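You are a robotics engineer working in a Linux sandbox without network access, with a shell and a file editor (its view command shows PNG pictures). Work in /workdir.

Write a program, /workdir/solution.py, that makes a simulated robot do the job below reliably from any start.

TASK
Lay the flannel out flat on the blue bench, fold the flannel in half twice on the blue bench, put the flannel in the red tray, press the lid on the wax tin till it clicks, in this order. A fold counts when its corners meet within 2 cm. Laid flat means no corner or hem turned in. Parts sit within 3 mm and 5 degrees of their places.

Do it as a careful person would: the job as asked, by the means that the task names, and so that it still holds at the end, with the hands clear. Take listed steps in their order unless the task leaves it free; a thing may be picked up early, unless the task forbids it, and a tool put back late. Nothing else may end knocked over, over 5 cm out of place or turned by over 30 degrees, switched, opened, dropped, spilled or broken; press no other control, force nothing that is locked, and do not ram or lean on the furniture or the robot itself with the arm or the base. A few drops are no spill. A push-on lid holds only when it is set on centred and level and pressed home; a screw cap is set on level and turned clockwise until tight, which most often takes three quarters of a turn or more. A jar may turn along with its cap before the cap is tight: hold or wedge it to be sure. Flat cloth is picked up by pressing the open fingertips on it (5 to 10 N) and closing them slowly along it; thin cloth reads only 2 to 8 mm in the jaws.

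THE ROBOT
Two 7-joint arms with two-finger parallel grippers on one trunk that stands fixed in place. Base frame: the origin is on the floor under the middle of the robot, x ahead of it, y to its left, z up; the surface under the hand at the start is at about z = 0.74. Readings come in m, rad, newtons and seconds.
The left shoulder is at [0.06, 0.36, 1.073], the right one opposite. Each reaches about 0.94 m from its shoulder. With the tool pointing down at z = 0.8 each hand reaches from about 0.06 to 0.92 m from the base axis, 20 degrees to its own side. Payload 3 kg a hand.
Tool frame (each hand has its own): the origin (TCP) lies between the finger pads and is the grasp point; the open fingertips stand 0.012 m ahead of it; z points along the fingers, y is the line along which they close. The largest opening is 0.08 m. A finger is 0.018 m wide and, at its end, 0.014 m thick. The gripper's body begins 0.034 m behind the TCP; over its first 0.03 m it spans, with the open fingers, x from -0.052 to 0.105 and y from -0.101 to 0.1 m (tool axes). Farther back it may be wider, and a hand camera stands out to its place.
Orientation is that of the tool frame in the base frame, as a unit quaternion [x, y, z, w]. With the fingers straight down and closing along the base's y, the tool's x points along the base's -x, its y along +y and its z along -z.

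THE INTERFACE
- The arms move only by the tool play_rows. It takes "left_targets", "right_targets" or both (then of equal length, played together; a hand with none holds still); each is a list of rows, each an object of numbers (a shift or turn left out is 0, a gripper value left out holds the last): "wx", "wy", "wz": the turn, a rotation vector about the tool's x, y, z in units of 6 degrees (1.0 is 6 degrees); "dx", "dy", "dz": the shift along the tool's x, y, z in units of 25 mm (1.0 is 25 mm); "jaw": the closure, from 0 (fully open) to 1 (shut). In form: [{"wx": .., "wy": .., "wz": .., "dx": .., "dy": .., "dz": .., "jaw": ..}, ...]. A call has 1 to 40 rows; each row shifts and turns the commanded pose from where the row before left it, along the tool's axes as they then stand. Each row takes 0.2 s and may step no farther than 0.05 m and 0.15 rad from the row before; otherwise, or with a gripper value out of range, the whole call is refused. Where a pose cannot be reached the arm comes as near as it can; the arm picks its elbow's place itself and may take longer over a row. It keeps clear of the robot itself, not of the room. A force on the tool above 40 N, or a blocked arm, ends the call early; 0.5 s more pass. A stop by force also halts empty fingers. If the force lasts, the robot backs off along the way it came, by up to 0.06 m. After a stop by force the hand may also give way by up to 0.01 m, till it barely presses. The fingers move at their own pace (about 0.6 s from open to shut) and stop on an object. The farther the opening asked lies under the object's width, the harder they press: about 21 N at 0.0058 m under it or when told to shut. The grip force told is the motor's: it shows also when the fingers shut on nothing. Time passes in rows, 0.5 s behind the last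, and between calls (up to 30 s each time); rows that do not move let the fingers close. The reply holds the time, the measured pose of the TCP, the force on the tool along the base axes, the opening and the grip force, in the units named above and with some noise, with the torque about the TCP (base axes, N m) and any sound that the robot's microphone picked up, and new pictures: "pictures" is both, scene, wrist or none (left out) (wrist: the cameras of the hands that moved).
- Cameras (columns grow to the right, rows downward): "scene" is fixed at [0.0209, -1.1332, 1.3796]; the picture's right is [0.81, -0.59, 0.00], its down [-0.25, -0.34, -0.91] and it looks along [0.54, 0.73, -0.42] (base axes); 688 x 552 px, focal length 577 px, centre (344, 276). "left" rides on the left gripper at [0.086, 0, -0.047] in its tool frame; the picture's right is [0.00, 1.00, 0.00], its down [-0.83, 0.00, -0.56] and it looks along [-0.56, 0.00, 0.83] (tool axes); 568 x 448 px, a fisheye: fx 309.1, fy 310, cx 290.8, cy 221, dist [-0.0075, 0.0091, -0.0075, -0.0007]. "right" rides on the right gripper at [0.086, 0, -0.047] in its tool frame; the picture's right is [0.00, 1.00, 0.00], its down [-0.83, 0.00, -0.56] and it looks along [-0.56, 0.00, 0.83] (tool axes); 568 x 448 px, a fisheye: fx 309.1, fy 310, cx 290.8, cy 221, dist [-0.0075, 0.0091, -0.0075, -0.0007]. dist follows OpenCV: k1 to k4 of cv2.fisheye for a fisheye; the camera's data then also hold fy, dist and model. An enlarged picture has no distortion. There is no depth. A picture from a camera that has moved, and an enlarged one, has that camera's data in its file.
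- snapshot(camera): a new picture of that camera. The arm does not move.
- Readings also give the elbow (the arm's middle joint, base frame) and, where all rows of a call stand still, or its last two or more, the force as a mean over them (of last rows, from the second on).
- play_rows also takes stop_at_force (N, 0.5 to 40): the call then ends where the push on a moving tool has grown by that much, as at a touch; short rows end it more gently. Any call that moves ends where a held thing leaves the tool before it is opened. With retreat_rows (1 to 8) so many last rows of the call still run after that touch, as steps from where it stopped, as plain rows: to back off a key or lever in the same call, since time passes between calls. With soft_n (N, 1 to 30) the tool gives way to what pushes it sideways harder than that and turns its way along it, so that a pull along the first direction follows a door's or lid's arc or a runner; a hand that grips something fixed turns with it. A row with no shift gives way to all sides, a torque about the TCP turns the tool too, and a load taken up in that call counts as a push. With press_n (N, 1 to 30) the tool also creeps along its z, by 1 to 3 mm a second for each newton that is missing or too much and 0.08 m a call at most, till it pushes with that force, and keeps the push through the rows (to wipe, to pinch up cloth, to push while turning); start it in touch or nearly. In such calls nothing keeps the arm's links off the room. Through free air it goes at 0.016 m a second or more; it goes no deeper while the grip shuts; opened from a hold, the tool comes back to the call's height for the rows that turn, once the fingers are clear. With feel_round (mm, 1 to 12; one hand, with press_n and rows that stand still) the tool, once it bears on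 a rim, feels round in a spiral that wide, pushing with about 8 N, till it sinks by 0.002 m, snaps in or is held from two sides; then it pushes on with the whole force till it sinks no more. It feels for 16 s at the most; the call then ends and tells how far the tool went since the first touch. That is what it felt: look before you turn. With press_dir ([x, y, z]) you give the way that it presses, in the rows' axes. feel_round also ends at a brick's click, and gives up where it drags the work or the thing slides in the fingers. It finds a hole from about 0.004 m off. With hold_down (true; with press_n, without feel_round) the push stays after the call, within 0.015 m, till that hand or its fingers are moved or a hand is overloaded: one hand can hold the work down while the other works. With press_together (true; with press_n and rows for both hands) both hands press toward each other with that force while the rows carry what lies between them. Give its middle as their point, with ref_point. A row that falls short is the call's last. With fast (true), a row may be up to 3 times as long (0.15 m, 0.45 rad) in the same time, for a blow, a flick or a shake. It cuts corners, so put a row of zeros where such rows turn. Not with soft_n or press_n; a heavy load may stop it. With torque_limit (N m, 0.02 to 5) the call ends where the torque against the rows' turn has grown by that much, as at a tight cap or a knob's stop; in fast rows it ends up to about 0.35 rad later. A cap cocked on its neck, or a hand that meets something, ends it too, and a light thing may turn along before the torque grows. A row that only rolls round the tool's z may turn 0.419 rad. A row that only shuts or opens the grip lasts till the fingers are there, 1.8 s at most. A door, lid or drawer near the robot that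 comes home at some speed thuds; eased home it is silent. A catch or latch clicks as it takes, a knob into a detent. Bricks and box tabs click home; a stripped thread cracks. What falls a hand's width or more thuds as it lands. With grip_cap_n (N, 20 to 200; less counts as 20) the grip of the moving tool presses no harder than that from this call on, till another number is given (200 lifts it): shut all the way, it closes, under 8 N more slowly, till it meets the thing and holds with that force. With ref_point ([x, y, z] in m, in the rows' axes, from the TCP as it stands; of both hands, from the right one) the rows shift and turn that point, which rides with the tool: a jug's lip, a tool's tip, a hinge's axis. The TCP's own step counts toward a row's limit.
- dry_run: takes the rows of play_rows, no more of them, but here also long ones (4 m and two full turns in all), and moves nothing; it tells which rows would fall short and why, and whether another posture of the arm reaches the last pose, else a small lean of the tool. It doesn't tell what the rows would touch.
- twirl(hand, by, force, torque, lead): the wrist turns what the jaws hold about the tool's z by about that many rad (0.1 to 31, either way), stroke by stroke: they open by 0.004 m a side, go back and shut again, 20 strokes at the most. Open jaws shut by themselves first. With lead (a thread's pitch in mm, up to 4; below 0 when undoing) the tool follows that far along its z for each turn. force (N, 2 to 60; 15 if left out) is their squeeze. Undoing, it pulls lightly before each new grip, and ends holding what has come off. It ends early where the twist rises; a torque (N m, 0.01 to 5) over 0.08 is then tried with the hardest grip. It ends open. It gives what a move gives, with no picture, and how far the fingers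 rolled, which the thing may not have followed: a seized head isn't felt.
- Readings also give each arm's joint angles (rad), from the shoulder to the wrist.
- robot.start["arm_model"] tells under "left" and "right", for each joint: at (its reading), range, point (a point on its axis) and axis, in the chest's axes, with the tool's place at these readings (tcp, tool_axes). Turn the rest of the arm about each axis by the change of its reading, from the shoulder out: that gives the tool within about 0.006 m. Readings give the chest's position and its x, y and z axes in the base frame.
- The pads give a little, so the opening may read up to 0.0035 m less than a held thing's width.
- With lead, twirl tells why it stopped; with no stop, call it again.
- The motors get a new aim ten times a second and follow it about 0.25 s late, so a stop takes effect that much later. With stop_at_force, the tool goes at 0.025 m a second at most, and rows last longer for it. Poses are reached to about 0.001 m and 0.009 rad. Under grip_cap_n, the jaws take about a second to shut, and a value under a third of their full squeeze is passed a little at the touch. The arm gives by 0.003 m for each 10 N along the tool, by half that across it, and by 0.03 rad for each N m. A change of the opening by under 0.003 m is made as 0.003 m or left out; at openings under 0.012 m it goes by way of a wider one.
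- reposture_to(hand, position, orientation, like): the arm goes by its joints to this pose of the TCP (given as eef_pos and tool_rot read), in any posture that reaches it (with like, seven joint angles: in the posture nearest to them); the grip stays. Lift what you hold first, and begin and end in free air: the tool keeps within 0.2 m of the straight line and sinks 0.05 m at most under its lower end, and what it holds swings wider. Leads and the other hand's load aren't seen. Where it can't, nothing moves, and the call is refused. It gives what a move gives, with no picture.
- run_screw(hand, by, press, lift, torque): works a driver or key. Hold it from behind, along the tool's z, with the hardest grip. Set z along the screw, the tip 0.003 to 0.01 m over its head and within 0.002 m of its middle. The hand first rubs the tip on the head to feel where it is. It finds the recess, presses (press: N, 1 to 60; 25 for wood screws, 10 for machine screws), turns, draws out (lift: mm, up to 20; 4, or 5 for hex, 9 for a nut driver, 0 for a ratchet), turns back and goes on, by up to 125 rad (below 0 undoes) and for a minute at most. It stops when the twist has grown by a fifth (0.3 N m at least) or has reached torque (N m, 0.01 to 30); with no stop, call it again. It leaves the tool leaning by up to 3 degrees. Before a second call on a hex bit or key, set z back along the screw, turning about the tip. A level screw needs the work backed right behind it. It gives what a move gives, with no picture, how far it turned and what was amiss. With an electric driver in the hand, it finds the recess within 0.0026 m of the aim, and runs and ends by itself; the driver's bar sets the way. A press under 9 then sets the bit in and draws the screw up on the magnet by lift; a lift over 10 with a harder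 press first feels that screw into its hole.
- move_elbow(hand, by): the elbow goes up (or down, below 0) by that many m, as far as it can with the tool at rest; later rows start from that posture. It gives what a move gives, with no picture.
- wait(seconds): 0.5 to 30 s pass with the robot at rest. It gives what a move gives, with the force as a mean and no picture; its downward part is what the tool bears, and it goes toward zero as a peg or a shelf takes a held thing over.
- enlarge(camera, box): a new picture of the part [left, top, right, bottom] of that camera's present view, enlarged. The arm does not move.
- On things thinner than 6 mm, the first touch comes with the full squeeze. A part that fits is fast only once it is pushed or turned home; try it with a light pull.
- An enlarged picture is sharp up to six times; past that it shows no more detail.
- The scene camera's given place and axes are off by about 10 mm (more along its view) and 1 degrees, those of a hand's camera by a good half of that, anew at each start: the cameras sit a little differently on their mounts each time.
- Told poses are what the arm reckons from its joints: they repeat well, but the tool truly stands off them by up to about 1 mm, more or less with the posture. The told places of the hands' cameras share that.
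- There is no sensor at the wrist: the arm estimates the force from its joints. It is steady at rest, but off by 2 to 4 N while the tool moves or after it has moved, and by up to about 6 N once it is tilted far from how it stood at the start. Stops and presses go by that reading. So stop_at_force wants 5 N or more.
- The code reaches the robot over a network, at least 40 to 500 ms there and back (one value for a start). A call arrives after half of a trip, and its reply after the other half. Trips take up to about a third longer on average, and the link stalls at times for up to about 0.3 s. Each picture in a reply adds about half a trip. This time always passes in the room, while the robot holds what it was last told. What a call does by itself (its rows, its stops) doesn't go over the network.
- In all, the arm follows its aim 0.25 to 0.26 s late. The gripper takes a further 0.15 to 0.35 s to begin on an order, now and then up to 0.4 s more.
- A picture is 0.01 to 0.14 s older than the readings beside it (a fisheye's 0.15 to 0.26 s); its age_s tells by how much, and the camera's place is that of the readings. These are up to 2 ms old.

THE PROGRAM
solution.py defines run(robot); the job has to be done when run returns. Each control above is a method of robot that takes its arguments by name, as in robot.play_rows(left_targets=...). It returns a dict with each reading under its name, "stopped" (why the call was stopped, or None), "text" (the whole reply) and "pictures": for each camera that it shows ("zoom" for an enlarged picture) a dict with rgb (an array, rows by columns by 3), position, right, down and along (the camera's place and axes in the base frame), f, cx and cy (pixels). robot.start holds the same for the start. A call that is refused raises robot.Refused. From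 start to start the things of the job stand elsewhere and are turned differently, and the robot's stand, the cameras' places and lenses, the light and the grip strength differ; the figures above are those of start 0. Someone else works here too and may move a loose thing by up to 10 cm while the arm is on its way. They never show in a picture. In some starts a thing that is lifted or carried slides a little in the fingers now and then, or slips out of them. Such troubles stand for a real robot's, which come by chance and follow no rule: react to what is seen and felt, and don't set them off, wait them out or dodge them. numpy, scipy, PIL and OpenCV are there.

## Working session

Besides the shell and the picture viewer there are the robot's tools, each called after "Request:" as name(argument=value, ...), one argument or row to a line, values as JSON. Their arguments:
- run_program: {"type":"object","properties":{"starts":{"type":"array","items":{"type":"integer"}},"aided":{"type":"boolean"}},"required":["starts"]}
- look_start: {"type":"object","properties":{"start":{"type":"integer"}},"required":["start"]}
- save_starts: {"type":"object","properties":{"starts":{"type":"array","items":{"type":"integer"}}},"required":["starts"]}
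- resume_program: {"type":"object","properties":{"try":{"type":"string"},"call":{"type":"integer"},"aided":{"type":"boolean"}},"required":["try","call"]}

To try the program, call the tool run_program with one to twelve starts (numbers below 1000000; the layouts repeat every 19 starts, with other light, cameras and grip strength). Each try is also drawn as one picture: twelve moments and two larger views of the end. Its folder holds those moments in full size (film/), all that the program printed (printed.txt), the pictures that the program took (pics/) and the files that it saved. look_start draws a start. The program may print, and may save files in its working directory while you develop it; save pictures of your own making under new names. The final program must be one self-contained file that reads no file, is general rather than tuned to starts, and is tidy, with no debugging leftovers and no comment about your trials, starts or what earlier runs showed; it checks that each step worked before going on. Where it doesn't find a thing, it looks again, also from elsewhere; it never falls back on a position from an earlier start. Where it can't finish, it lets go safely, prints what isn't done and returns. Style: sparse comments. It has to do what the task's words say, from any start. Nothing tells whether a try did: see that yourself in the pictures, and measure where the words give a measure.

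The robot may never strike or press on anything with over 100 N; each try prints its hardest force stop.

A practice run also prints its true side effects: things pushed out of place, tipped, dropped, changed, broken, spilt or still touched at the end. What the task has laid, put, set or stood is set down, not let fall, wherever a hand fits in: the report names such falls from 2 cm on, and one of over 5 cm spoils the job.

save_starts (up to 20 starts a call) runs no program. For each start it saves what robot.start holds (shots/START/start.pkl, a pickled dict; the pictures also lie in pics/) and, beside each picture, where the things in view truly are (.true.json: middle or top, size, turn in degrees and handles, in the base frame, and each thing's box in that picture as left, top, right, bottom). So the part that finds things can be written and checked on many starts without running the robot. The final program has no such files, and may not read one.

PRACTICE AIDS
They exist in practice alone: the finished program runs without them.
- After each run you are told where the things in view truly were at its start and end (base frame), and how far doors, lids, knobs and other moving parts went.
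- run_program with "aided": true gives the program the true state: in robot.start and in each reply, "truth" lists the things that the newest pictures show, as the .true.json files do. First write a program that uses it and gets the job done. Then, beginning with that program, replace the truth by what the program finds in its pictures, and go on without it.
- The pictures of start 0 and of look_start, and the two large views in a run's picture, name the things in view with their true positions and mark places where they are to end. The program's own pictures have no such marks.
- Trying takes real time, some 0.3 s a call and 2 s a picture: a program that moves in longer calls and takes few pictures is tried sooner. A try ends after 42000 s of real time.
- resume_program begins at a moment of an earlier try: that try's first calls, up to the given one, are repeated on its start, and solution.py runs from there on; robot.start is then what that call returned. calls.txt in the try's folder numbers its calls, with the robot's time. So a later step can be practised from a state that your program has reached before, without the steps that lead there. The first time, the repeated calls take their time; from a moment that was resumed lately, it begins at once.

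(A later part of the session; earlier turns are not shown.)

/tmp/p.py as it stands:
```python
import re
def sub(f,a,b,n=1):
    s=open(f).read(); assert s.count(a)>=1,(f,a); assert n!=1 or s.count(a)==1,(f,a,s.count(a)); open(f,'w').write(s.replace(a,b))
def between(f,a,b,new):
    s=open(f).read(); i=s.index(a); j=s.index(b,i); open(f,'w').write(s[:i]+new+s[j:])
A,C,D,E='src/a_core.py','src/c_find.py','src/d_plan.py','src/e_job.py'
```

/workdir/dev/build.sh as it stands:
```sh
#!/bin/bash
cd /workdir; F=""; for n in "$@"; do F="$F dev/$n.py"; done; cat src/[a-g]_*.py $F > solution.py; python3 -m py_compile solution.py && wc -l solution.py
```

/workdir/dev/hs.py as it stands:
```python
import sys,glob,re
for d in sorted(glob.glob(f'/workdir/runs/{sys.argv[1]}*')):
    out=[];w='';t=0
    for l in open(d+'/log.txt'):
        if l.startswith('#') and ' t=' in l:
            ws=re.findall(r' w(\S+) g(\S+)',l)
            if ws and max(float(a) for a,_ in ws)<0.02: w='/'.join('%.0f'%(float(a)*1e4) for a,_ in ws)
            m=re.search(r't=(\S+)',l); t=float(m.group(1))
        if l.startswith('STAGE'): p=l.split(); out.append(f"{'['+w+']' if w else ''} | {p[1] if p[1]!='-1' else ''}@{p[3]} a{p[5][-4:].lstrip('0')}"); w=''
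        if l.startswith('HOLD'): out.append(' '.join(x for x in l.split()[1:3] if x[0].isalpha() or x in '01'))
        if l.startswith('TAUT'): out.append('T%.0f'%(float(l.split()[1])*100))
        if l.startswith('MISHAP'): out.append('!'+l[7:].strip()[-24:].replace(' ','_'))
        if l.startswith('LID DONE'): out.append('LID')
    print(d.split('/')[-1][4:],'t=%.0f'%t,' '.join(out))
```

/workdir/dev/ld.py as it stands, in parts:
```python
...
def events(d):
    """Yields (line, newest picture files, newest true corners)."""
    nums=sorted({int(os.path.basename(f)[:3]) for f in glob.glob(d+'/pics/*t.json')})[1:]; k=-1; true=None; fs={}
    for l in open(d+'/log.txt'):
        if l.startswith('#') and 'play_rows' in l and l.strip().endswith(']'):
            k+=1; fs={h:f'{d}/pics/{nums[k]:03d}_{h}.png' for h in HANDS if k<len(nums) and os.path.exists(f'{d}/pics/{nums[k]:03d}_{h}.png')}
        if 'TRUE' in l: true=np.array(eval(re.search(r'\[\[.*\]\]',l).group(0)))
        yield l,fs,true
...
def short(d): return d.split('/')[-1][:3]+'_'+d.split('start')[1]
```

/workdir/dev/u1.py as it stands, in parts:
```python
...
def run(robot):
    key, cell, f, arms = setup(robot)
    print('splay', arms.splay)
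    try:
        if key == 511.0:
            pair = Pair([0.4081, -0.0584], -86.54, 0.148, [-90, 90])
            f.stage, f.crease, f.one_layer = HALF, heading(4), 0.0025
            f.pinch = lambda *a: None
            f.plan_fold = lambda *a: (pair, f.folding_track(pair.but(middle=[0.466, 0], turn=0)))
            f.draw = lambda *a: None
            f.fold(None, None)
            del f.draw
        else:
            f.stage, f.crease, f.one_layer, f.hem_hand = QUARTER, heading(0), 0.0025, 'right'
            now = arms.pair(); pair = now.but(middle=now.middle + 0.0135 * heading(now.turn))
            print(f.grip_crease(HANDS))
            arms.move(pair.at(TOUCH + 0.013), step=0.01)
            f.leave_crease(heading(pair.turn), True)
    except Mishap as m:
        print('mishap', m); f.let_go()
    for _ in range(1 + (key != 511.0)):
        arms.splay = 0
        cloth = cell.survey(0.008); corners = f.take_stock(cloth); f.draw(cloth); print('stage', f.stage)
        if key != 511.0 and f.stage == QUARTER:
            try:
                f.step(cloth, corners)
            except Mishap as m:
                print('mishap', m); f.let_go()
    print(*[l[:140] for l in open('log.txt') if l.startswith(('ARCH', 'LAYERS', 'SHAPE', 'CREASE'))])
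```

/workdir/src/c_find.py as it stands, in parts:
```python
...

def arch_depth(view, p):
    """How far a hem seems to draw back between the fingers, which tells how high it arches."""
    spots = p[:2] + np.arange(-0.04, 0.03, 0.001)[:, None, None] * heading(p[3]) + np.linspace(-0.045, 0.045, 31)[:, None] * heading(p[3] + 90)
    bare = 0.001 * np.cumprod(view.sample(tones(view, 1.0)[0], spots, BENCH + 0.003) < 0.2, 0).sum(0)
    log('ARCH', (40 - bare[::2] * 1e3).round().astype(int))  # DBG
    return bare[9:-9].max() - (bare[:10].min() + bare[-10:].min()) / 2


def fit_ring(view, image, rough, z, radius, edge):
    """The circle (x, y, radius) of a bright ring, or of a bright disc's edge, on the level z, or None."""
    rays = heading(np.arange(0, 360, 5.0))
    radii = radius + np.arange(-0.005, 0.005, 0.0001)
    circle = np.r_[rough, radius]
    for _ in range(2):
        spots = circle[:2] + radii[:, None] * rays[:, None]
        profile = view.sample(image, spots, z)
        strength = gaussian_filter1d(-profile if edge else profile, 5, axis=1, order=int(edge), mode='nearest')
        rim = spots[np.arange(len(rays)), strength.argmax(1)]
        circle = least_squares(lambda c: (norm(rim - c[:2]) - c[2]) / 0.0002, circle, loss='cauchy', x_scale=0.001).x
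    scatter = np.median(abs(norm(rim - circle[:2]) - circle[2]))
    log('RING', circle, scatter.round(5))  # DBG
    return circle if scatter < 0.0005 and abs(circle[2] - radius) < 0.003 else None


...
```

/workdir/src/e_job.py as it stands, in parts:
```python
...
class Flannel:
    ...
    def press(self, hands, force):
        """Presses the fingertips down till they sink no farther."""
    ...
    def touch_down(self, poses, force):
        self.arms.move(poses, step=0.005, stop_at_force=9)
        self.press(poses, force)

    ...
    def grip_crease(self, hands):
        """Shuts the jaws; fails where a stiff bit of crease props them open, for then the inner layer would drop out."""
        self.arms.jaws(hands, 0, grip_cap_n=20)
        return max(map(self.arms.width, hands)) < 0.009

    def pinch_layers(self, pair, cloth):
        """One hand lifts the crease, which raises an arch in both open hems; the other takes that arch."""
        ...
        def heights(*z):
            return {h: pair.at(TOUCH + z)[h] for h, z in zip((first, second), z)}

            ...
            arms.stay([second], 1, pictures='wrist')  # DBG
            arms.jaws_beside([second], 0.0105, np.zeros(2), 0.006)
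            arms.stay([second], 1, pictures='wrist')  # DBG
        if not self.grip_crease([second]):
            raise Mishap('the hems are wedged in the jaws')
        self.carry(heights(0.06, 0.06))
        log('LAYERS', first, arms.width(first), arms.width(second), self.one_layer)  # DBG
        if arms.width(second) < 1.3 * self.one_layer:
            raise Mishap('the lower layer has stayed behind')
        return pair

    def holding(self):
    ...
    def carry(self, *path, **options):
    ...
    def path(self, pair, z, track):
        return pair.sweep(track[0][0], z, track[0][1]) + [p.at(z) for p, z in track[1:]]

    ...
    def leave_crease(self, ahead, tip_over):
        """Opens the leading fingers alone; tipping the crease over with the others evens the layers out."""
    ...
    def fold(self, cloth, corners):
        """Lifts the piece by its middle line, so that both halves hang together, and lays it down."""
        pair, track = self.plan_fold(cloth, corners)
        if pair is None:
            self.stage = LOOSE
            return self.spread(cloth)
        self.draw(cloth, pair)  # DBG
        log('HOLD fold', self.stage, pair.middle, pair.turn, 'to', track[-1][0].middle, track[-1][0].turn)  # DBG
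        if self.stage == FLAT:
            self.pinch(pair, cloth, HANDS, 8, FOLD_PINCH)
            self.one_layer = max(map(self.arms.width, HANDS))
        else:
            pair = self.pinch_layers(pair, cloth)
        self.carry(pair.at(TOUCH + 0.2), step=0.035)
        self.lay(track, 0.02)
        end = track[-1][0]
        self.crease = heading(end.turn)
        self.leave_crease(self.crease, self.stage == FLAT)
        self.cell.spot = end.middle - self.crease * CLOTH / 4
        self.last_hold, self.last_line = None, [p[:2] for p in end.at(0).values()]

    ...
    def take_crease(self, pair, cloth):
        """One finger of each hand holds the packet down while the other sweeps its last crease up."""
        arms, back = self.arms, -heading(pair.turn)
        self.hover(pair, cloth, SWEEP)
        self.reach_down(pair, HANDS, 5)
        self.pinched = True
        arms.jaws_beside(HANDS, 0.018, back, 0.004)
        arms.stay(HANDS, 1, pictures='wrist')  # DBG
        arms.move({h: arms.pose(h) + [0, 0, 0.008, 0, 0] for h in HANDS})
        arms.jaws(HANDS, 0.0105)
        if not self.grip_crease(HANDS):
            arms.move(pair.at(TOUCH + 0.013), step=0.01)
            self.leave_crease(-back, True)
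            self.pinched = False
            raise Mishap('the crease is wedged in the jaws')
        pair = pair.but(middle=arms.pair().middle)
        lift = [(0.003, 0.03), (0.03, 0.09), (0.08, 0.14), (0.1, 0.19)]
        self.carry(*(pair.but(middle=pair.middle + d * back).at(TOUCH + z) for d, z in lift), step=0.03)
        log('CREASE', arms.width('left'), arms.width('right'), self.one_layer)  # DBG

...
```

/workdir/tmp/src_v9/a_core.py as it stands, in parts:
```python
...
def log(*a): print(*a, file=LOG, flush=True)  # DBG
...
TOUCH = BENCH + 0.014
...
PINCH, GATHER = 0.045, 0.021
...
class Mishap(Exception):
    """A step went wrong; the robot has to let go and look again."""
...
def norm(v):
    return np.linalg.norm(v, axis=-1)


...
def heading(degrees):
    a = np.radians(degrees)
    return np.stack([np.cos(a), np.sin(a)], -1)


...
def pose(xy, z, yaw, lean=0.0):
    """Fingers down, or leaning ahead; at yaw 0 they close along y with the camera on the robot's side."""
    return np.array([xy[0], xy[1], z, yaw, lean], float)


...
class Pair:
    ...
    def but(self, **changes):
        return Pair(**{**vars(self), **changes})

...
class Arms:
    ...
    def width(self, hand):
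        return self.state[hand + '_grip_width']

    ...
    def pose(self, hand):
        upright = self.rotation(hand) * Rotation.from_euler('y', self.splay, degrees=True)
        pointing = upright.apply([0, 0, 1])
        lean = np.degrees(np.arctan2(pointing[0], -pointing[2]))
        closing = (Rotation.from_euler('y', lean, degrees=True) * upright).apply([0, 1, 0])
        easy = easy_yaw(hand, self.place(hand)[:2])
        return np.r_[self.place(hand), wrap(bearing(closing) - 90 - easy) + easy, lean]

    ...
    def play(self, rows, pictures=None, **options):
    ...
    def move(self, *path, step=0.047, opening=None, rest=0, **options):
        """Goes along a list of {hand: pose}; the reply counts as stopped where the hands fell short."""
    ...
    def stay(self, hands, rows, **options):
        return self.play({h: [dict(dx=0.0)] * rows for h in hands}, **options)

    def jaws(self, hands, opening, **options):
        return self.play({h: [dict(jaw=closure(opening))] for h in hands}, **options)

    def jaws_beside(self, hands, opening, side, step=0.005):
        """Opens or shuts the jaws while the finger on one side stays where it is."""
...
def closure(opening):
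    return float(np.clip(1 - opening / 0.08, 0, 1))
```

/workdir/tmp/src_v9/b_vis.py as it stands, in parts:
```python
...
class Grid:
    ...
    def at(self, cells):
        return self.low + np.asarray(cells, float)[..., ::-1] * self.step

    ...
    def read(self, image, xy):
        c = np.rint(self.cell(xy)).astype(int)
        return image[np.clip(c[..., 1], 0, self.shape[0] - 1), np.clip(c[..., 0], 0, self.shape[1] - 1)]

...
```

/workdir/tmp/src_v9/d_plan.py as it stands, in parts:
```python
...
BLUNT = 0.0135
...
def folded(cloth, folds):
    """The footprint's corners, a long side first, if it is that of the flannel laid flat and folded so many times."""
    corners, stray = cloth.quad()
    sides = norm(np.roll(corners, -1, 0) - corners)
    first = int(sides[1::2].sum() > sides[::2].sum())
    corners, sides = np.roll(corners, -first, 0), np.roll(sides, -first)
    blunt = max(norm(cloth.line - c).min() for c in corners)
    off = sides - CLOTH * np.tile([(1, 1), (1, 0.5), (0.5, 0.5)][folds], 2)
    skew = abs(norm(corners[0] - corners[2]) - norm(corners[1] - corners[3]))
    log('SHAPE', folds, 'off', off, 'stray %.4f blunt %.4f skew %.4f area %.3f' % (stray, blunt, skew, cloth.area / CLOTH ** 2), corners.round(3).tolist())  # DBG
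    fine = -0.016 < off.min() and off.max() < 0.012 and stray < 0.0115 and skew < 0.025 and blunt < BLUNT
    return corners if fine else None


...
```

```bash
cd /workdir; cut -c1-200 runs/051_start93/log.txt | grep '^#' | sed -n 5,12p; python3 -c "
import cv2,numpy as np,glob
fs=sorted(glob.glob('runs/051_start93/pics/*_right.png'))[:4]
ims=[cv2.imread(f)[250:448,164:404] for f in fs]
cv2.imwrite('tmp/m.png',cv2.resize(np.vstack([np.hstack(ims[:2]),np.hstack(ims[2:])]),None,fx=2.2,fy=2.2,interpolation=cv2.INTER_CUBIC))"
```

```text
#5 play_rows t=515.9 real=12.3 stop=None l:[   0.5071   -0.0523    0.8092 -176.4294    0.0462] F[0.4, 0.4, 1.4] w0.0032 g21.3 r:[ 0.3591 -0.0607  0.7685  3.4474 -0.043 ] F[-0.4, -0.3, 0.8] w0.0452 g0.
#6 play_rows t=517.6 real=22.4 stop=stopped in row 3 (right hand): the force on the tool changed by as much as was asked; the commanded pose now lies on the row's line, as far along as t l:[   0.507  
#7 play_rows t=518.9 real=15.8 stop=None l:[   0.507    -0.0524    0.8092 -176.4294    0.0462] F[0.4, 0.4, 1.5] w0.0032 g21.2 r:[ 0.36   -0.0608  0.7553  3.4564 -0.0464] F[-0.3, -2.0, 5.2] w0.0452 g0.
#8 play_rows t=519.7 real=12.5 stop=None l:[   0.507    -0.0524    0.8092 -176.4294    0.0462] F[0.5, 0.4, 1.5] w0.0032 g21.1 r:[ 0.36   -0.0608  0.7553  3.4564 -0.0464] F[-0.2, -2.0, 5.0] w0.0452 g0.
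#9 play_rows t=522.6 real=39.0 stop=None l:[   0.507    -0.0524    0.8092 -176.4294    0.0462] F[0.5, 0.4, 1.4] w0.0032 g21.8 r:[ 0.3602 -0.0613  0.7556  3.5788  0.1787] F[-1.2, -1.3, 6.0] w0.0135 g14
#10 play_rows t=523.4 real=14.6 stop=None l:[   0.507    -0.0524    0.8092 -176.4294    0.0462] F[0.4, 0.2, 1.5] w0.0032 g21.5 r:[ 0.3602 -0.0613  0.7556  3.5788  0.1787] F[-1.2, -1.3, 5.9] w0.0135 g1
#11 play_rows t=524.9 real=19.8 stop=None l:[   0.507    -0.0524    0.8092 -176.4294    0.0462] F[0.4, 0.2, 1.6] w0.0032 g21.7 r:[ 0.3603 -0.0614  0.7556  3.5783  0.2929] F[-1.5, -1.3, 6.2] w0.0131 g1
#12 play_rows t=527.3 real=41.4 stop=None l:[   0.5073   -0.0525    0.7664 -176.4294    0.0462] F[0.3, 0.7, 5.0] w0.0032 g21.1 r:[ 0.3603 -0.0614  0.7556  3.5783  0.2929] F[-1.8, -1.4, 6.6] w0.013 g18
```

View /workdir/tmp/m.png

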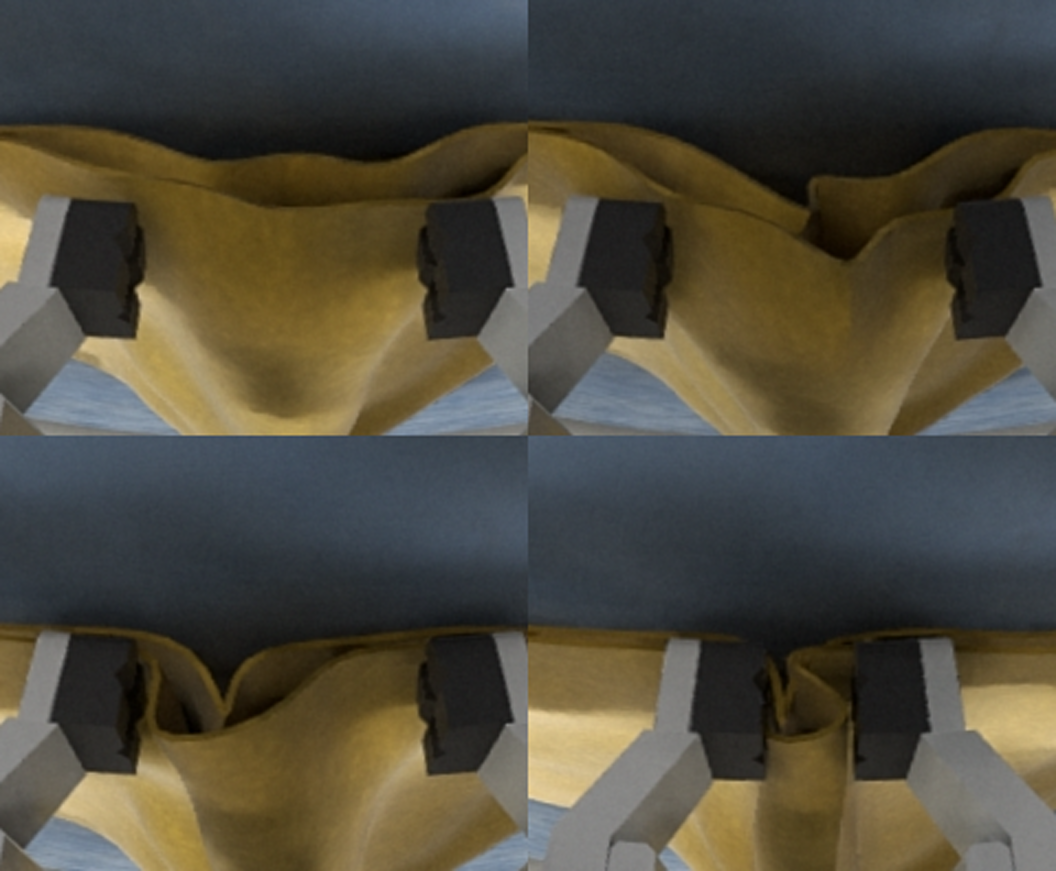

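```bash
cd /workdir; python3 - <<'EOF'
exec(open('/tmp/p.py').read())
between(E,"        if arch_depth(view, arms.pose(second)) > 0.021:","        if not self.grip_crease([second]):","""        if arch_depth(view, arms.pose(second)) < 0.021:
            # Dragging puts a pleat into a lower hem that has stayed flat, and pressing beside it stands it up.
            pair = pair.but(middle=pair.middle + 0.025 * self.crease)
            arms.move(heights(0.055, 0.015), step=0.02)
            self.touch_down({second: pair.at(TOUCH)[second]}, 5)
            arms.jaws_beside([second], 0.024, np.zeros(2), 0.006)
            arms.move(heights(0.055, 0.01))
            arms.stay([second], 1, pictures='wrist')  # DBG
        openings = np.r_[np.arange(arms.width(second) - 0.007, 0.015, -0.007), [0.0105] * 3]
        arms.play({second: [dict(jaw=closure(o)) for o in openings]}, grip_cap_n=200)
        arms.stay([second], 1, pictures='wrist')  # DBG
        # Pressing down with the jaws not quite shut seats the outer layer on the inner one.
        arms.move(heights(0.012, 0.01), step=0.02)
        arms.move(heights(0.003, 0.003), step=0.005, stop_at_force=9)
        self.press([second], 6)
""")
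EOF
dev/build.sh u0 u1
```

```text
1835 solution.py
```

Request:
resume_program(
  try="046_start93",
  call=218,
  aided=true,
)

```text
start 93: the program ran to its end; ended at 540 s after 18 calls; force stops 0; side effects: none; picture: runs/052_start93/film.png
truly, at the start (base frame, m): flannel middle [0.447, -0.098, 0.76], its own corners [[0.473, -0.087, 0.741], [0.549, -0.155, 0.741], [0.458, -0.193, 0.741], [0.312, -0.019, 0.741]], 34% lying open; blue bench top [0.598, -0.15, 0.74], turned -90.0 degrees; red tray top [0.45, 0.28, 0.744], turned -90.0 degrees; wax tin middle [0.416, -0.295, 0.753], turned 72.0 degrees; wax tin lid middle [0.515, -0.375, 0.746], turned -102.0 degrees; red tray middle [0.45, 0.28, 0.755], turned -90.0 degrees
truly, at the end (base frame, m): flannel middle [0.439, -0.046, 0.745], its own corners [[0.382, -0.199, 0.744], [0.363, 0.095, 0.751], [0.365, 0.102, 0.741], [0.378, -0.197, 0.744]], 43% lying open; blue bench top [0.598, -0.15, 0.74], turned -90.0 degrees; red tray top [0.45, 0.28, 0.744], turned -90.0 degrees; wax tin middle [0.416, -0.295, 0.753], turned 72.0 degrees; wax tin lid middle [0.515, -0.375, 0.746], turned -102.0 degrees; red tray middle [0.45, 0.28, 0.755], turned -90.0 degrees
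splay 9
mishap the hems are wedged in the jaws
stage -1
ARCH [ -1  -1  -1  -2  -6  -9 -10  -8  -7  -8  -8  -8  -4   0   1   0]
 SHAPE 2 off [ 0.1285 -0.0004  0.0969 -0.0031] stray 0.0139 blunt 0.0126 skew 0.0030 area 0.417 [[0.357, 0.095], [0.369, -0.198], [0.532, -0. SHAPE 1 off [-0.0365 -0.0004 -0.0681 -0.0031] stray 0.0139 blunt 0.0126 skew 0.0030 area 0.417 [[0.357, 0.095], [0.369, -0.198], [0.532, -0. SHAPE 0 off [-0.0365 -0.1654 -0.0681 -0.1681] stray 0.0139 blunt 0.0126 skew 0.0030 area 0.417 [[0.357, 0.095], [0.369, -0.198], [0.532, -0.
```

```bash
cd /workdir; grep '^#' runs/052_start93/log.txt | sed -n 7,15p | sed 's/l:.*r:/r:/' | cut -c1-250; python3 -c "
import cv2,numpy as np,glob
fs=sorted(glob.glob('runs/052_start93/pics/*_right.png'))[:3]
ims=[cv2.imread(f)[250:448,184:384] for f in fs]
cv2.imwrite('tmp/m.png',cv2.resize(np.hstack(ims),None,fx=2.2,fy=2.2,interpolation=cv2.INTER_CUBIC))"
```

```text
#7 play_rows t=520.6 real=39.6 stop=None r:[ 0.3596 -0.0606  0.7555  3.5778  0.407 ] F[-1.9, -0.4, 5.6] w0.0229 g1.1
#8 play_rows t=521.5 real=12.1 stop=None r:[ 0.3587 -0.0615  0.762   3.54   -0.1587] F[0.8, -0.6, 1.2] w0.0227 g0.1
#9 play_rows t=522.4 real=12.4 stop=None r:[ 0.3586 -0.0614  0.7621  3.5436 -0.0356] F[0.7, -0.7, 1.1] w0.0227 g0.0 [ 0.2  0.7  0.6  1.9 -0.4  0.8 -2.1] [-1.2 -0.7  2.2  2.5  1.5  0.4 -0.2]
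#10 play_rows t=524.7 real=32.2 stop=None r:[ 0.3587 -0.0615  0.7621  3.1976 -0.1603] F[0.8, -1.4, 0.3] w0.0121 g10.7
#11 play_rows t=525.6 real=14.3 stop=None r:[ 0.3587 -0.0615  0.7621  3.1976 -0.1603] F[0.8, -1.4, 0.3] w0.0121 g11.1 [ 0.2  0.7  0.6  1.9 -0.4  0.8 -2.1] [-1.1 -0.7  2.2  2.5  1.5  0.4 -0.2]
#12 play_rows t=527.0 real=23.1 stop=None r:[ 0.3598 -0.0613  0.7646  3.7036 -0.1676] F[-1.0, 0.0, -1.2] w0.0121 g10.7
#13 play_rows t=528.0 real=18.1 stop=None r:[ 0.3582 -0.0607  0.7575  3.3118 -0.0456] F[-0.6, -0.1, 2.8] w0.0122 g11.1
#14 play_rows t=529.3 real=20.6 stop=None r:[ 0.3583 -0.0607  0.7571  3.3208 -0.0489] F[-2.1, -0.4, 5.3] w0.0122 g11.0
#15 play_rows t=530.6 real=21.4 stop=None r:[ 0.3584 -0.0607  0.757   3.2156 -0.0525] F[-1.6, 0.1, 5.8] w0.0113 g17.2
```

View /workdir/tmp/m.png

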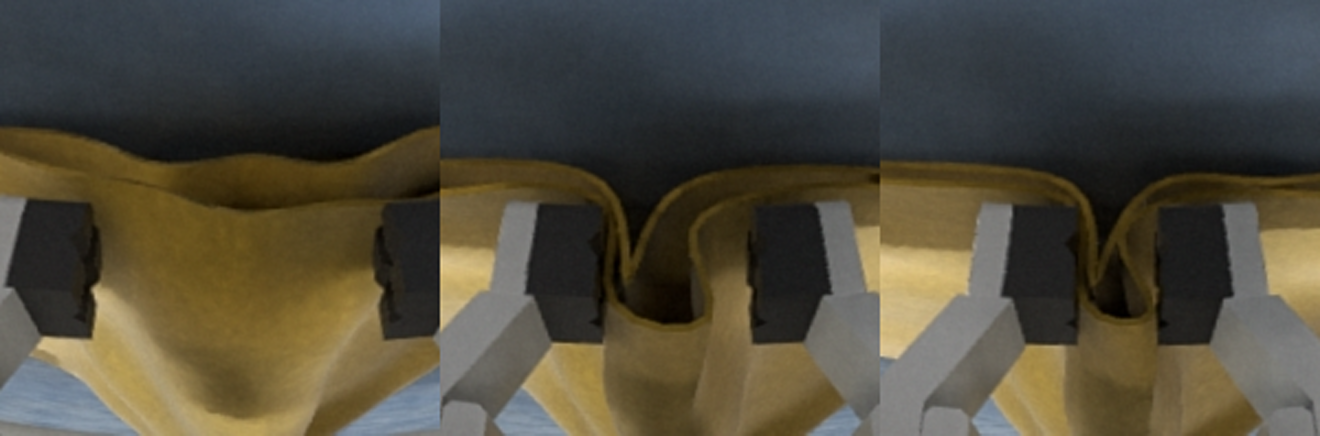

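```bash
cd /workdir; python3 - <<'EOF'
exec(open('/tmp/p.py').read())
between(E,"        if not self.grip_crease([second]):","        self.carry(heights(0.06, 0.06))","""        for aside in (0.008, -0.008, None):
            if self.grip_crease([second]):
                break
            if aside is None:
                raise Mishap('the hems are wedged in the jaws')
            log('ARCH wedged', arms.width(second))  # DBG
            arms.move(heights(0.03, 0.012))
            arms.jaws([second], PINCH)
            arms.stay([second], 1, pictures='wrist')  # DBG
            spot = pair.at(TOUCH)[second] + np.r_[aside * heading(pair.turn), 0, 0, 0]
            arms.move({second: spot + [0, 0, 0.012, 0, 0]})
            self.touch_down({second: spot}, 5)
            arms.stay([second], 1, pictures='wrist')  # DBG
            arms.jaws_beside([second], 0.0105, np.zeros(2), 0.006)
            arms.stay([second], 1, pictures='wrist')  # DBG
""")
EOF
dev/build.sh u0 u1
```

```text
1848 solution.py
```

Request:
resume_program(
  try="046_start93",
  call=218,
  aided=true,
)

```text
start 93: the program ran to its end; ended at 557 s after 27 calls; force stops 0; side effects: none; picture: runs/053_start93/film.png
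truly, at the start (base frame, m): flannel middle [0.447, -0.098, 0.76], its own corners [[0.473, -0.087, 0.741], [0.549, -0.155, 0.741], [0.458, -0.193, 0.741], [0.312, -0.019, 0.741]], 34% lying open; blue bench top [0.598, -0.15, 0.74], turned -90.0 degrees; red tray top [0.45, 0.28, 0.744], turned -90.0 degrees; wax tin middle [0.416, -0.295, 0.753], turned 72.0 degrees; wax tin lid middle [0.515, -0.375, 0.746], turned -102.0 degrees; red tray middle [0.45, 0.28, 0.755], turned -90.0 degrees
truly, at the end (base frame, m): flannel middle [0.41, -0.008, 0.744], its own corners [[0.364, -0.107, 0.745], [0.337, -0.09, 0.749], [0.32, -0.085, 0.741], [0.362, -0.105, 0.746]], 28% lying open; blue bench top [0.598, -0.15, 0.74], turned -90.0 degrees; red tray top [0.45, 0.28, 0.744], turned -90.0 degrees; wax tin middle [0.416, -0.295, 0.753], turned 72.0 degrees; wax tin lid middle [0.515, -0.375, 0.746], turned -102.0 degrees; red tray middle [0.45, 0.28, 0.755], turned -90.0 degrees
splay 9
stage -1
ARCH [ -2  -1  -1  -3  -7 -10 -11  -9  -7  -8  -9  -8  -4   0   1   0]
 LAYERS left 0.0032 0.004 0.0025
 SHAPE 2 off [ 0.0141 -0.0064 -0.0011  0.0133] stray 0.0127 blunt 0.0186 skew 0.0048 area 0.266 [[0.326, -0.103], [0.503, -0.077], [0.478, 0. SHAPE 1 off [-0.1509 -0.0064 -0.1661  0.0133] stray 0.0127 blunt 0.0186 skew 0.0048 area 0.266 [[0.326, -0.103], [0.503, -0.077], [0.478, 0. SHAPE 0 off [-0.1509 -0.1714 -0.1661 -0.1517] stray 0.0127 blunt 0.0186 skew 0.0048 area 0.266 [[0.326, -0.103], [0.503, -0.077], [0.478, 0.
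```

```bash
cd /workdir; python3 dev/hs.py 046 2>&1 | cut -c1-420; python3 dev/hs.py 045 2>&1 | cut -c1-420
```

```text
start76 t=863  | @5 a.29 rim !an_arm_fell_short [27/42] | @24 a.34 rim T25 [57/133] | @41 a.33 whole T25 [129/125] | @62 a.39 rim !a_pinch_has_missed [23/0] | @77 a.37 rim !a_pinch_has_missed [19/0] | @90 a.36 rim !a_pinch_has_missed [49/0] | @104 a.36 rim T22 [42/23] | @123 a.25 shake right  | @136 a.28 rim T32 [49/23] | @154 a.46 rim T28 [19/23] | @173 a.78 hem !a_pinch_has_missed [0/19] | @186 a.77 hem T22 [122/13
start78 t=593  | @5 a.26 rim T15 [40/34] | @22 a.31 rim T30 [25/21] | @39 a.41 rim T44 [17/27] | @58 a.40 hem T19 [127/125] | @78 a.97 wipe [0/0] | @89 a.91 whole T25 [133/123] | @112 a1.01 whole T25 [135/131] | @135 a.99 hem T24 [129/127] | @158 a1.01 whole T25 [133/131] | @178 a1.01 whole again T25 [135/133] | @200 a1.01 hem T24 [129/131] | 0@230 a1.02 fold 0 [27/25] | 1@250 a.51 fold 1 !_layer_has_stayed_behind [3
start79 t=721  | @4 a.25 rim T28 [44/25] | @20 a.34 rim T27 [23/29] | @37 a.50 rim T38 [25/30] | @55 a.46 rim T30 [25/25] | @72 a.71 hem T17 [123/135] | @93 a.88 hem T23 [133/125] | @113 a.99 hem T22 [125/133] | @134 a.97 wipe [0/0] | @144 a.89 hem T24 [133/125] | @165 a.99 whole T25 [122/129] | @186 a.94 wipe [0/0] | @196 a.91 whole T24 [125/131] | 0@217 a.97 fold 0 [27/17] | 1@236 a.51 fold 1 [32/47] | 2@264 a.25 s
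start80 t=683  | @5 a.27 rim !a_pinch_has_missed [2/40] | @19 a.30 rim T25 [40/19] | @36 a.72 hem T45 [128/128] | @64 a.72 hem T24 [124/128] | @85 a.87 whole T26 [124/126] | 0@109 a1.01 fold 0 [25/19] | 1@130 a.51 fold 1 [34/126] | @160 a.30 rim T16 [48/25] | @177 a.24 rim !a_pinch_has_missed [76/0] | @190 a.24 rim T33 [21/25] | @206 a.46 hem T19 [126/130] | @226 a.56 hem T22 [132/132] | @246 a.76 whole T25 [132/132]
start82 t=617  | @5 a.29 rim T25 [20/25] | @21 a.65 hem T21 [125/130] | 0@46 a.98 fold 0 [20/25] | 1@63 a.49 fold 1 [43/50] | 2@90 a.25 stow [43/123] | @110 a.28 rim T17 [75/25] | @128 a.30 rim T18 [43/25] | @145 a.19 shake left  | @159 a.24 rim T24 [27/75] | @176 a.32 hem T25 [127/132] | @196 a.48 hem T17 !an_arm_fell_short [27/25] | @217 a.39 hem !a_pinch_has_missed [0/27] | @231 a.39 shake left !a_pinch_has_missed
start85 t=645  | @5 a.25 rim !a_pinch_has_missed [27/0] | @18 a.27 rim T21 [31/27] | @35 a.31 rim T30 [66/20] | @53 a.31 rim T21 [35/35] | @69 a.32 rim T38 [23/27] | @86 a.27 shake right  | @99 a.16 shake right  | @113 a.39 shake right  | @127 a.33 shake right  | @141 a.20 shake right  | @154 a.27 rim T23 [23/121] | @171 a.80 hem T17 [129/129] | @194 a.85 hem T18 [133/133] | @216 a.91 hem T21 [133/125] | @237 a.88 he
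start88 t=503  | @5 a.28 rim T27 [19/38] | @22 a.41 rim T22 [29/25] | @38 a.43 rim !a_pinch_has_missed [21/0] | @52 a.42 rim T31 [32/23] | @71 a.30 rim T20 [50/27] | @87 a.26 rim T32 [34/23] | @103 a.43 rim T23 [25/25] | @119 a.78 whole T25 [130/126] | @140 a.92 whole T24 [134/132] | 0@161 a1.01 fold 0 [25/25] | 1@179 a.51 fold 1 [42/53] | 2@206 a.25 stow [50/55] | 3@227 a.26 LID
start89 t=594  | @5 a.30 rim T19 [63/28] | @21 a.23 shake right  | @37 a.29 rim T34 [59/24] | @54 a.32 rim T21 [32/24] | @71 a.22 rim T34 [32/80] | @88 a.27 hem T20 [129/126] | @108 a.41 rim !a_pinch_has_missed [0/49] | @122 a.38 shake right  | @136 a.24 rim T20 [46/18] | @153 a.29 rim T36 [28/38] | @170 a.23 shake right  | @185 a.35 rim T21 [35/24] | @201 a.57 rim T38 [32/32] | @218 a.27 rim !a_pinch_has_missed [0/3
start90 t=656  | @5 a.22 shake left !a_pinch_has_missed  | @16 a.23 rim T18 [68/25] | @33 a.31 rim T28 [54/36] | @48 a.30 rim T26 [54/25] | @69 a.20 shake right  | @84 a.32 rim T35 [29/32] | @101 a.57 rim T24 [25/29] | @121 a.75 rim T21 [29/29] | @138 a.68 hem T25 [130/133] | @160 a.95 hem T20 [130/122] | @182 a.96 whole T24 [126/126] | @203 a.97 hem T23 [122/133] | @224 a.99 whole T25 [126/130] | @246 a.99 wipe [0/0
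start92 t=323  | @5 a.30 rim T37 [25/19] | @27 a.60 hem T22 [133/123] | @46 a.94 hem T24 [133/133] | 0@68 a.99 fold 0 [25/25] | 1@87 a.50 fold 1 [34/46] | 2@115 a.25 stow [48/56] | 3@136 a.26 LID
start93 t=670  | @5 a.31 rim T34 [23/59] | @22 a.33 rim T23 [25/41] | @40 a.27 rim T25 [29/29] | @58 a.30 rim T31 [50/43] | @75 a.21 shake right  | @90 a.34 rim T19 [38/22] | @109 a.54 rim T36 [20/34] | @126 a.43 shake left  | @140 a.35 hem !a_pinch_has_missed [22/0] | @153 a.34 rim T38 [34/23] | @169 a.57 whole T24 [128/128] | 0@191 a1.01 fold 0 [25/25] | 1@210 a.51 fold 1 !_layer_has_stayed_behind [32/23] | @232 a.
start94 t=717  | @5 a.30 rim T30 [24/35] | @23 a.43 rim T24 [24/63] | @39 a.47 hem T24 [133/133] | @59 a.95 whole T25 [133/133] | @79 a1.02 whole T25 [126/133] | @104 a.85 whole T25 [133/133] | @125 a1.02 whole T26 [123/126] | @155 a.88 whole T25 [133/133] | 0@177 a1.00 fold 0 [24/24] | 1@197 a.50 fold 1 !a_pinch_has_missed  | @211 a.49 whole T26 [129/129] | @232 a.87 whole T25 [133/133] | 0@255 a1.01 fold 0 [24/24] 
start58 t=457  | @5 a.33 rim T39 [25/30] | @20 a.40 hem T22 [131/136] | @39 a.87 whole T25 [124/124] | 0@59 a1.02 fold 0 !the_flannel_has_moved  | 0@64 a1.01 fold 0 [28/25] | 1@80 a.51 fold 1 !the_flannel_has_moved  | 1@84 a.50 fold 1 !_layer_has_stayed_behind [30/51] | @108 a.39 hem T25 [129/131] | 0@127 a1.00 fold 0 !the_flannel_has_moved  | 0@131 a.99 fold 0 [28/28] | 1@147 a.51 fold 1 !the_flannel_has_moved  | 1@
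start59 t=461  | @5 a.26 rim T16 [38/44] | @21 a.37 rim T31 [19/29] | @37 a.51 rim T36 [23/25] | @54 a.60 hem T18 [130/126] | 0@74 a.98 fold 0 [29/25] | 1@93 a.50 fold 1 !_layer_has_stayed_behind [23/46] | @115 a.41 hem T23 [128/126] | @137 a.93 whole T25 [124/132] | 0@157 a1.00 fold 0 [23/25] | 1@176 a.50 fold 1 !_is_now_the_measured_one [34/44] | @209 a.20
start60 t=454  | @5 a.25 rim T22 [25/25] | @21 a.33 rim !the_flannel_has_moved  | @24 a.33 rim !a_pinch_has_missed [0/43] | @36 a.33 rim T27 [25/37] | @52 a.72 hem T24 [127/124] | @73 a.99 wipe [0/0] | @83 a.92 hem T25 [124/127] | @103 a1.00 hem T24 [124/127] | @123 a.98 whole T26 [133/133] | 0@144 a1.03 fold 0 [25/25] | 1@162 a.52 fold 1 !_layer_has_stayed_behind [31/50] | @186 a.41 hem T25 [127/130] | @205 a.48 rim
start61 t=486  | @5 a.27 rim !a_pinch_has_missed [21/0] | @17 a.29 rim !a_pinch_has_missed [0/24] | @27 a.30 rim T42 [24/21] | @42 a.41 hem T19 [126/126] | @62 a.56 whole !a_pinch_has_missed [24/0] | @74 a.55 rim !and_has_lost_the_flannel [24/3] | @89 a.31 rim !and_has_lost_the_flannel [28/0] | @105 a.28 rim T19 [42/24] | @121 a.32 rim T34 [42/24] | @137 a.43 hem T21 [126/129] | @157 a.72 hem !a_pinch_has_missed [24/
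start63 t=477  | @5 a.30 rim T25 [22/32] | @19 a.54 hem T21 [124/136] | @40 a.88 hem T26 [128/128] | @60 a.86 hem T21 [132/124] | @81 a.99 whole T26 [124/132] | 0@103 a1.01 fold 0 !a_pinch_has_missed [20/0] | @116 a.95 whole T25 [126/124] | 0@138 a1.02 fold 0 [16/26] | @155 a.51 hem T25 [124/130] | 0@175 a1.02 fold 0 [26/26] | 1@193 a.52 fold 1 !_layer_has_stayed_behind [32/50] | @214 a.39
start66 t=492  | @5 a.25 rim T18 [42/27] | @21 a.38 rim T40 [25/32] | @36 a.60 hem T24 [133/127] | 0@57 a1.02 fold 0 [27/27] | 1@74 a.52 fold 1 !_layer_has_stayed_behind [30/42] | @98 a.40 hem T25 [127/125] | @118 a.56 rim !a_pinch_has_missed [0/27] | @130 a.53 rim T41 !_is_now_the_measured_one [23/23] | @146 a.26 rim T35 [120/27] | @162 a.44 hem T20 [133/131] | @181 a.47 rim T19 [34/34] | @197 a.43 hem T32 [129/133]
start69 t=464  | @5 a.28 rim T34 [27/47] | @21 a.35 rim T27 [36/68] | @36 a.31 rim T30 [42/30] | @52 a.25 shake right  | @63 a.21 rim T28 !and_has_lost_the_flannel [19/0] | @84 a.23 rim T34 [32/25] | @99 a.47 whole !a_pinch_has_missed [0/19] | @109 a.48 shake left  | @120 a.23 rim T29 [44/23] | @134 a.38 hem !a_pinch_has_missed [123/0] | @145 a.37 rim T21 [27/51] | @162 a.30 rim !an_arm_fell_short [27/42] | @182 a.23
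start70 t=98  | @5 a.31 rim T23 [67/26] | @27 a.23 shake left
start71 t=52  | @5 a.22 shake right
start73 t=560  | @5 a.30 rim !a_pinch_has_missed [29/0] | @29 a.32 rim !a_pinch_has_missed [0/31] | @43 a.31 rim T31 [40/26] | @62 a.56 whole T25 [134/134] | 0@80 a.99 whole T25 [132/132] | 0@111 a1.01 whole T25 [130/130] | 0@141 a1.02 whole T25 [132/125] | 0@170 a1.02 whole T25 [125/132] | 0@205 a.98 hem T24 [132/132] | 0@236 a1.02 whole T25 [125/132] | 0@262 a1.02 whole T25 [132/123] | 0@292 a1.03 whole T26 [125/12
start74 t=455  | @5 a.31 rim !an_arm_fell_short [26/53] | @20 a.36 rim T32 [24/61] | @37 a.42 rim T26 [24/24] | @57 a.72 whole !a_pinch_has_missed [26/0] | @70 a.70 rim T29 [37/26] | @87 a.83 hem T24 [129/133] | 0@106 a1.01 fold 0 [17/26] | @125 a.51 whole T26 [129/133] | 0@146 a1.02 fold 0 [26/26] | 1@164 a.51 fold 1 !_layer_has_stayed_behind [32/49] | @185 a.40
start75 t=461  | @5 a.30 rim !an_arm_fell_short [27/28] | @19 a.27 rim T28 [64/41] | @34 a.36 rim T29 [27/27] | @50 a.32 rim T21 [64/62] | @66 a.22 shake right !a_pinch_has_missed  | @75 a.22 shake right  | @87 a.25 hem T22 [127/129] | @108 a.36 shake right  | @120 a.25 rim T21 [35/36] | @136 a.32 hem !an_arm_fell_short [49/27] | @150 a.24 rim T25 [39/43] | @168 a.26 rim T21 [48/39] | @184 a.24 shake right  | @195 a.
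```

```bash
cd /workdir; python3 - <<'EOF'
exec(open('/tmp/p.py').read())
between(E,"        arms.move(heights(0.055, 0.015), step=0.02)\n        view,","        self.carry(heights(0.06, 0.06))","""        arms.move(heights(0.055, 0.015), step=0.02)
        arms.stay([second], 1, pictures='wrist')  # DBG
        arms.play({second: [dict(jaw=closure(o)) for o in (0.038, 0.031, 0.024, 0.017, 0.0105, 0.0105, 0.0105)]}, grip_cap_n=200)
        # Pressing down with the jaws not quite shut seats the outer layer on the inner one.
        arms.move(heights(0.012, 0.01), step=0.02)
        arms.move(heights(0.003, 0.003), step=0.005, stop_at_force=9)
        self.press([second], 6)
        if not self.grip_crease([second]):
            raise Mishap('the hems are wedged in the jaws')
""")
sub(E,"behind')\n        return pair\n","behind')\n")
sub(E,"pair = self.pinch_layers(pair, cloth)","self.pinch_layers(pair, cloth)")
between(C,"def arch_depth","def fit_ring","")
EOF
cat dev/qa.py
```

```text
"""Quarter-folded states: true gap against the outline's figures."""
from ld import *
R=[]
for d,st,call,area,fs,true in surveys(*sys.argv[1:]):
    if 0.2<area<0.31 and true is not None:
        gap=max(norm(a-b) for a in true for b in true)
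        if gap<0.07: R.append((gap,d,st,call,fs,true))
for d in glob.glob('/workdir/runs/048*'):
    for l,fs,true in events(d):
        if l.startswith('SHAPE 2'): R.append((max(norm(a-b) for a in true for b in true),d,3 if true[0,1]>0.1 else 2,0,fs,true))
pickle.dump(R,open('/workdir/tmp/qa.pkl','wb'))
for gap,d,st,call,fs,true in sorted(R,key=lambda r:r[0]):
    c=Cloth(views_of(d,fs),BENCH+0.008); corners,stray=c.quad(); sides=norm(np.roll(corners,-1,0)-corners)-CLOTH/2
    k=norm(corners-true[:,:2].mean(0)).argmin()
    print('%.0f'%(gap*1e3),short(d),st,call,'off',np.roll(sides*1e3,-k).round(),'stray %.1f'%(stray*1e3),'blunt',np.roll([norm(c.line-p).min()*1e3 for p in corners],-k).round(),'corners',(norm(true[:,:2]-corners[k])*1e3).round()[np.argsort(true[:,2])],'z',np.sort(true[:,2]*1e3-740).round())
```

```bash
cd /workdir; sed -i "s/if gap<0.07: R/if gap<0.07 and len(fs)==2: R/; s/if l.startswith('SHAPE 2'): R/if l.startswith('SHAPE 2') and len(fs)==2: R/; s#glob.glob('/workdir/runs/048\*')#glob.glob('/workdir/runs/048*')+glob.glob('/workdir/runs/053*')#" dev/qa.py; cd dev; timeout 550 python3 qa.py 03 04 2>&1 | cut -c1-170
```

```text
9 046_88 3 227 off [6. 0. 1. 1.] stray 3.9 blunt [2. 6. 2. 2.] corners [6. 3. 3. 4.] z [ 6.  8. 10. 12.]
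10 046_79 3 284 off [8. 2. 3. 2.] stray 4.3 blunt [4. 7. 3. 4.] corners [6. 1. 2. 4.] z [ 6.  9. 14. 14.]
10 046_82 2 90 off [-3. -3. -2. -3.] stray 3.6 blunt [1. 2. 2. 5.] corners [8. 1. 1. 1.] z [1. 1. 3. 8.]
10 046_76 3 308 off [4. 0. 3. 2.] stray 3.7 blunt [2. 5. 2. 3.] corners [3. 2. 7. 2.] z [ 5.  6.  8. 15.]
11 035_43 2 114 off [ 4. -5.  2. -1.] stray 3.0 blunt [2. 2. 1. 2.] corners [9. 4. 1. 2.] z [2. 4. 6. 9.]
12 035_38 2 107 off [ 4. -4.  2.  6.] stray 6.5 blunt [3. 2. 1. 8.] corners [8. 2. 4. 4.] z [ 1.  2.  9. 10.]
13 046_92 3 136 off [ 7. -0.  2.  1.] stray 3.5 blunt [4. 5. 3. 4.] corners [7. 2. 5. 4.] z [ 5.  7. 15. 16.]
14 035_47 2 136 off [ 8. -0. -2.  0.] stray 3.8 blunt [4. 4. 5. 3.] corners [11.  4.  5.  5.] z [ 1.  2.  4. 11.]
15 046_76 2 288 off [-2. -3.  0. -2.] stray 4.2 blunt [1. 6. 2. 2.] corners [8. 1. 2. 4.] z [ 1.  1.  2. 11.]
15 046_94 2 309 off [ 3. -2.  2.  2.] stray 4.6 blunt [3. 7. 2. 2.] corners [13.  4.  2.  3.] z [ 1.  1.  2. 10.]
16 046_88 2 206 off [ 3. -6.  1.  2.] stray 4.6 blunt [4. 7. 1. 4.] corners [ 7.  2. 13.  2.] z [1. 3. 3. 5.]
16 048_82 2 0 off [  3. -10.   3.   6.] stray 6.0 blunt [8. 3. 5. 8.] corners [10.  7.  5. 17.] z [1. 1. 3. 6.]
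16 048_82 2 0 off [  3. -10.   3.   6.] stray 6.0 blunt [8. 3. 5. 8.] corners [10.  7.  5. 17.] z [1. 1. 3. 6.]
17 045_58 2 178 off [10. -9. -2.  4.] stray 8.0 blunt [10.  4.  0.  3.] corners [ 5. 11.  5. 14.] z [1. 1. 3. 8.]
17 046_79 2 264 off [ 2. -3.  3.  0.] stray 4.1 blunt [2. 5. 4. 6.] corners [14.  4.  2.  2.] z [ 1.  3.  8. 10.]
17 046_92 2 115 off [ 2. -4.  1. -1.] stray 4.1 blunt [2. 6. 4. 2.] corners [14.  4.  4.  1.] z [ 1.  2.  8. 11.]
19 046_80 2 313 off [ 3. -6. -2.  0.] stray 4.2 blunt [2. 6. 0. 5.] corners [18.  6.  3.  1.] z [1. 1. 2. 5.]
21 035_43 -1 129 off [-2.  4. -6. 16.] stray 10.5 blunt [ 3.  1.  1. 13.] corners [16. 22.  5.  1.] z [5. 6. 6. 7.]
21 045_58 -1 198 off [13. -1.  3.  4.] stray 7.8 blunt [10.  6.  1.  6.] corners [17. 12.  8.  7.] z [ 5. 14. 15. 18.]
25 035_43 -1 141 off [-11.   3.  -5.   6.] stray 9.5 blunt [ 1.  3.  4. 11.] corners [ 9. 16.  6.  7.] z [ 6.  7.  9. 15.]
25 035_43 -1 146 off [-10.   4.  -6.   7.] stray 9.5 blunt [ 2.  4.  3. 10.] corners [ 9. 16.  6.  7.] z [ 6.  7.  9. 15.]
31 035_44 -1 136 off [  1. -10.  -2.  -3.] stray 8.5 blunt [11.  1.  8.  4.] corners [ 9. 25.  8. 21.] z [1. 1. 3. 6.]
33 035_44 -1 124 off [17. -3.  1.  2.] stray 9.7 blunt [14.  3. 10.  6.] corners [25.  8. 13. 14.] z [ 1.  3.  6. 11.]
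64 035_38 -1 122 off [ 11.  -8. -15.  39.] stray 23.2 blunt [31. 10.  1. 10.] corners [42. 39. 39. 32.] z [ 5.  5. 11. 12.]
```

```bash
cd /workdir/dev; cat > qb.py <<'EOF'
"""True corner offsets of half- and quarter-folded states, along and across the crease."""
from ld import *
for d in sorted(x for p in sys.argv[1:] for x in glob.glob(f'/workdir/runs/{p}*')):
    if not os.path.exists(d+'/log.txt'): continue
    hist=[]
    for l,fs,true in events(d):
        if l.startswith('STAGE') and true is not None:
            st=int(l.split()[1])
            if st==1: half=true.copy()
            if st>=2:
                low=[i for i in range(4)]
                j=norm(half[:,None]-half[None])+np.eye(4); mate=j.argmin(1)
                upper=half[:,2]>half[mate,2]
                left=half[:,1]>half[:,1].mean()
                names=[('U' if u else 'L')+('l' if s else 'r') for u,s in zip(upper,left)]
                o=np.argsort(names); m=true.mean(0)
                print(short(d),st,'gap %.0f'%(1e3*max(norm(a-b) for a in true for b in true)),*['%s(%3.0f %3.0f %2.0f)'%(names[i],*(1e3*(true[i]-[m[0],m[1],.74]))) for i in o], '| half', *['(%3.0f %3.0f)'%tuple(1e3*(half[i]-half[mate[i]])[:2]) for i in o if upper[i]])
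EOF
python3 qb.py 044 045 046
```

```text
044_38 2 gap 13 Ll( -3   1  7) Lr( -2   2  1) Ul( -2  -3  9) Ur(  8  -1  1) | half ( -3   1) (  2   1)
044_38 3 gap 11 Ll( -3   3 11) Lr( -2  -2  7) Ul(  0   0 12) Ur(  5  -2  5) | half ( -3   1) (  2   1)
045_58 2 gap 17 Ll( -8   3  3) Lr( -5   3  1) Ul(  8  -4  8) Ur(  5  -3  1) | half (-10 -12) ( -3  -6)
046_76 2 gap 15 Ll( -2  -0  2) Lr( -2   2  1) Ul( -4  -1 11) Ur(  7  -0  1) | half ( -4  -1) ( -1   3)
046_76 3 gap 10 Ll( -2   5  8) Lr( -2  -3  6) Ul(  1   0 15) Ur(  3  -2  5) | half ( -4  -1) ( -1   3)
046_79 2 gap 17 Ll( -4  -2  8) Ll( -5  -2 10) Lr( -2   2  3) Ur(  9   3  1) | half ( 20  -1)
046_79 3 gap 10 Ll( -3   1 14) Ll(  1  -1 14) Lr( -2  -3  9) Ur(  2   3  6) | half ( 20  -1)
046_80 2 gap 19 Ll( -3  -3  2) Lr( 12   2  1) Lr( -2   3  1) Ul( -6  -3  5) | half (  0   5)
046_82 2 gap 10 Ll( -3   0  3) Lr( -2   0  1) Ul( -2   0  8) Ur(  6  -1  1) | half ( -1  -1) (  0   1)
046_88 2 gap 16 Ll( -4  -2  3) Lr( -3   5  1) Ul( -3  -0  5) Ur( 11  -2  3) | half ( -2  -3) ( -1  -2)
046_88 3 gap 9 Ll( -5   1 10) Lr(  0  -2  8) Ul(  1   2 12) Ur(  3  -1  6) | half ( -2  -3) ( -1  -2)
046_92 2 gap 17 Ll( -2   1  8) Lr( -2   1  2) Ul( -5  -3 11) Ur(  9   0  1) | half ( -3   6) ( -1   3)
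046_92 3 gap 13 Ll( -2   4 15) Lr( -2  -2  7) Ul(  0  -1 16) Ur(  3  -2  5) | half ( -3   6) ( -1   3)
046_94 2 gap 15 Ll( -5  -1  2) Lr( -5   2  1) Ul( -1   0 10) Ur( 10  -1  1) | half (  0  -4) ( -1   2)
```

```bash
cd /workdir; python3 - <<'EOF'
exec(open('/tmp/p.py').read())
sub(E,"self.leave_crease(-back, True)","self.leave_crease(-back, False)")
sub(D,"""    fine = -0.016 < off.min() and off.max() < 0.012 and stray < 0.0115 and skew < 0.025 and blunt < BLUNT
""","""    # The last fold has the least to spare.
    short, ragged, round_off = (0.016, 0.0115, BLUNT) if folds < 2 else (0.009, 0.0072, 0.0095)
    fine = -short < off.min() and off.max() < 0.012 and stray < ragged and skew < 0.025 and blunt < round_off
""")
sub('dev/u1.py',"f.leave_crease(heading(pair.turn), True)","f.leave_crease(heading(pair.turn), False)")
EOF
dev/build.sh u0 u1
```

```text
1818 solution.py
```

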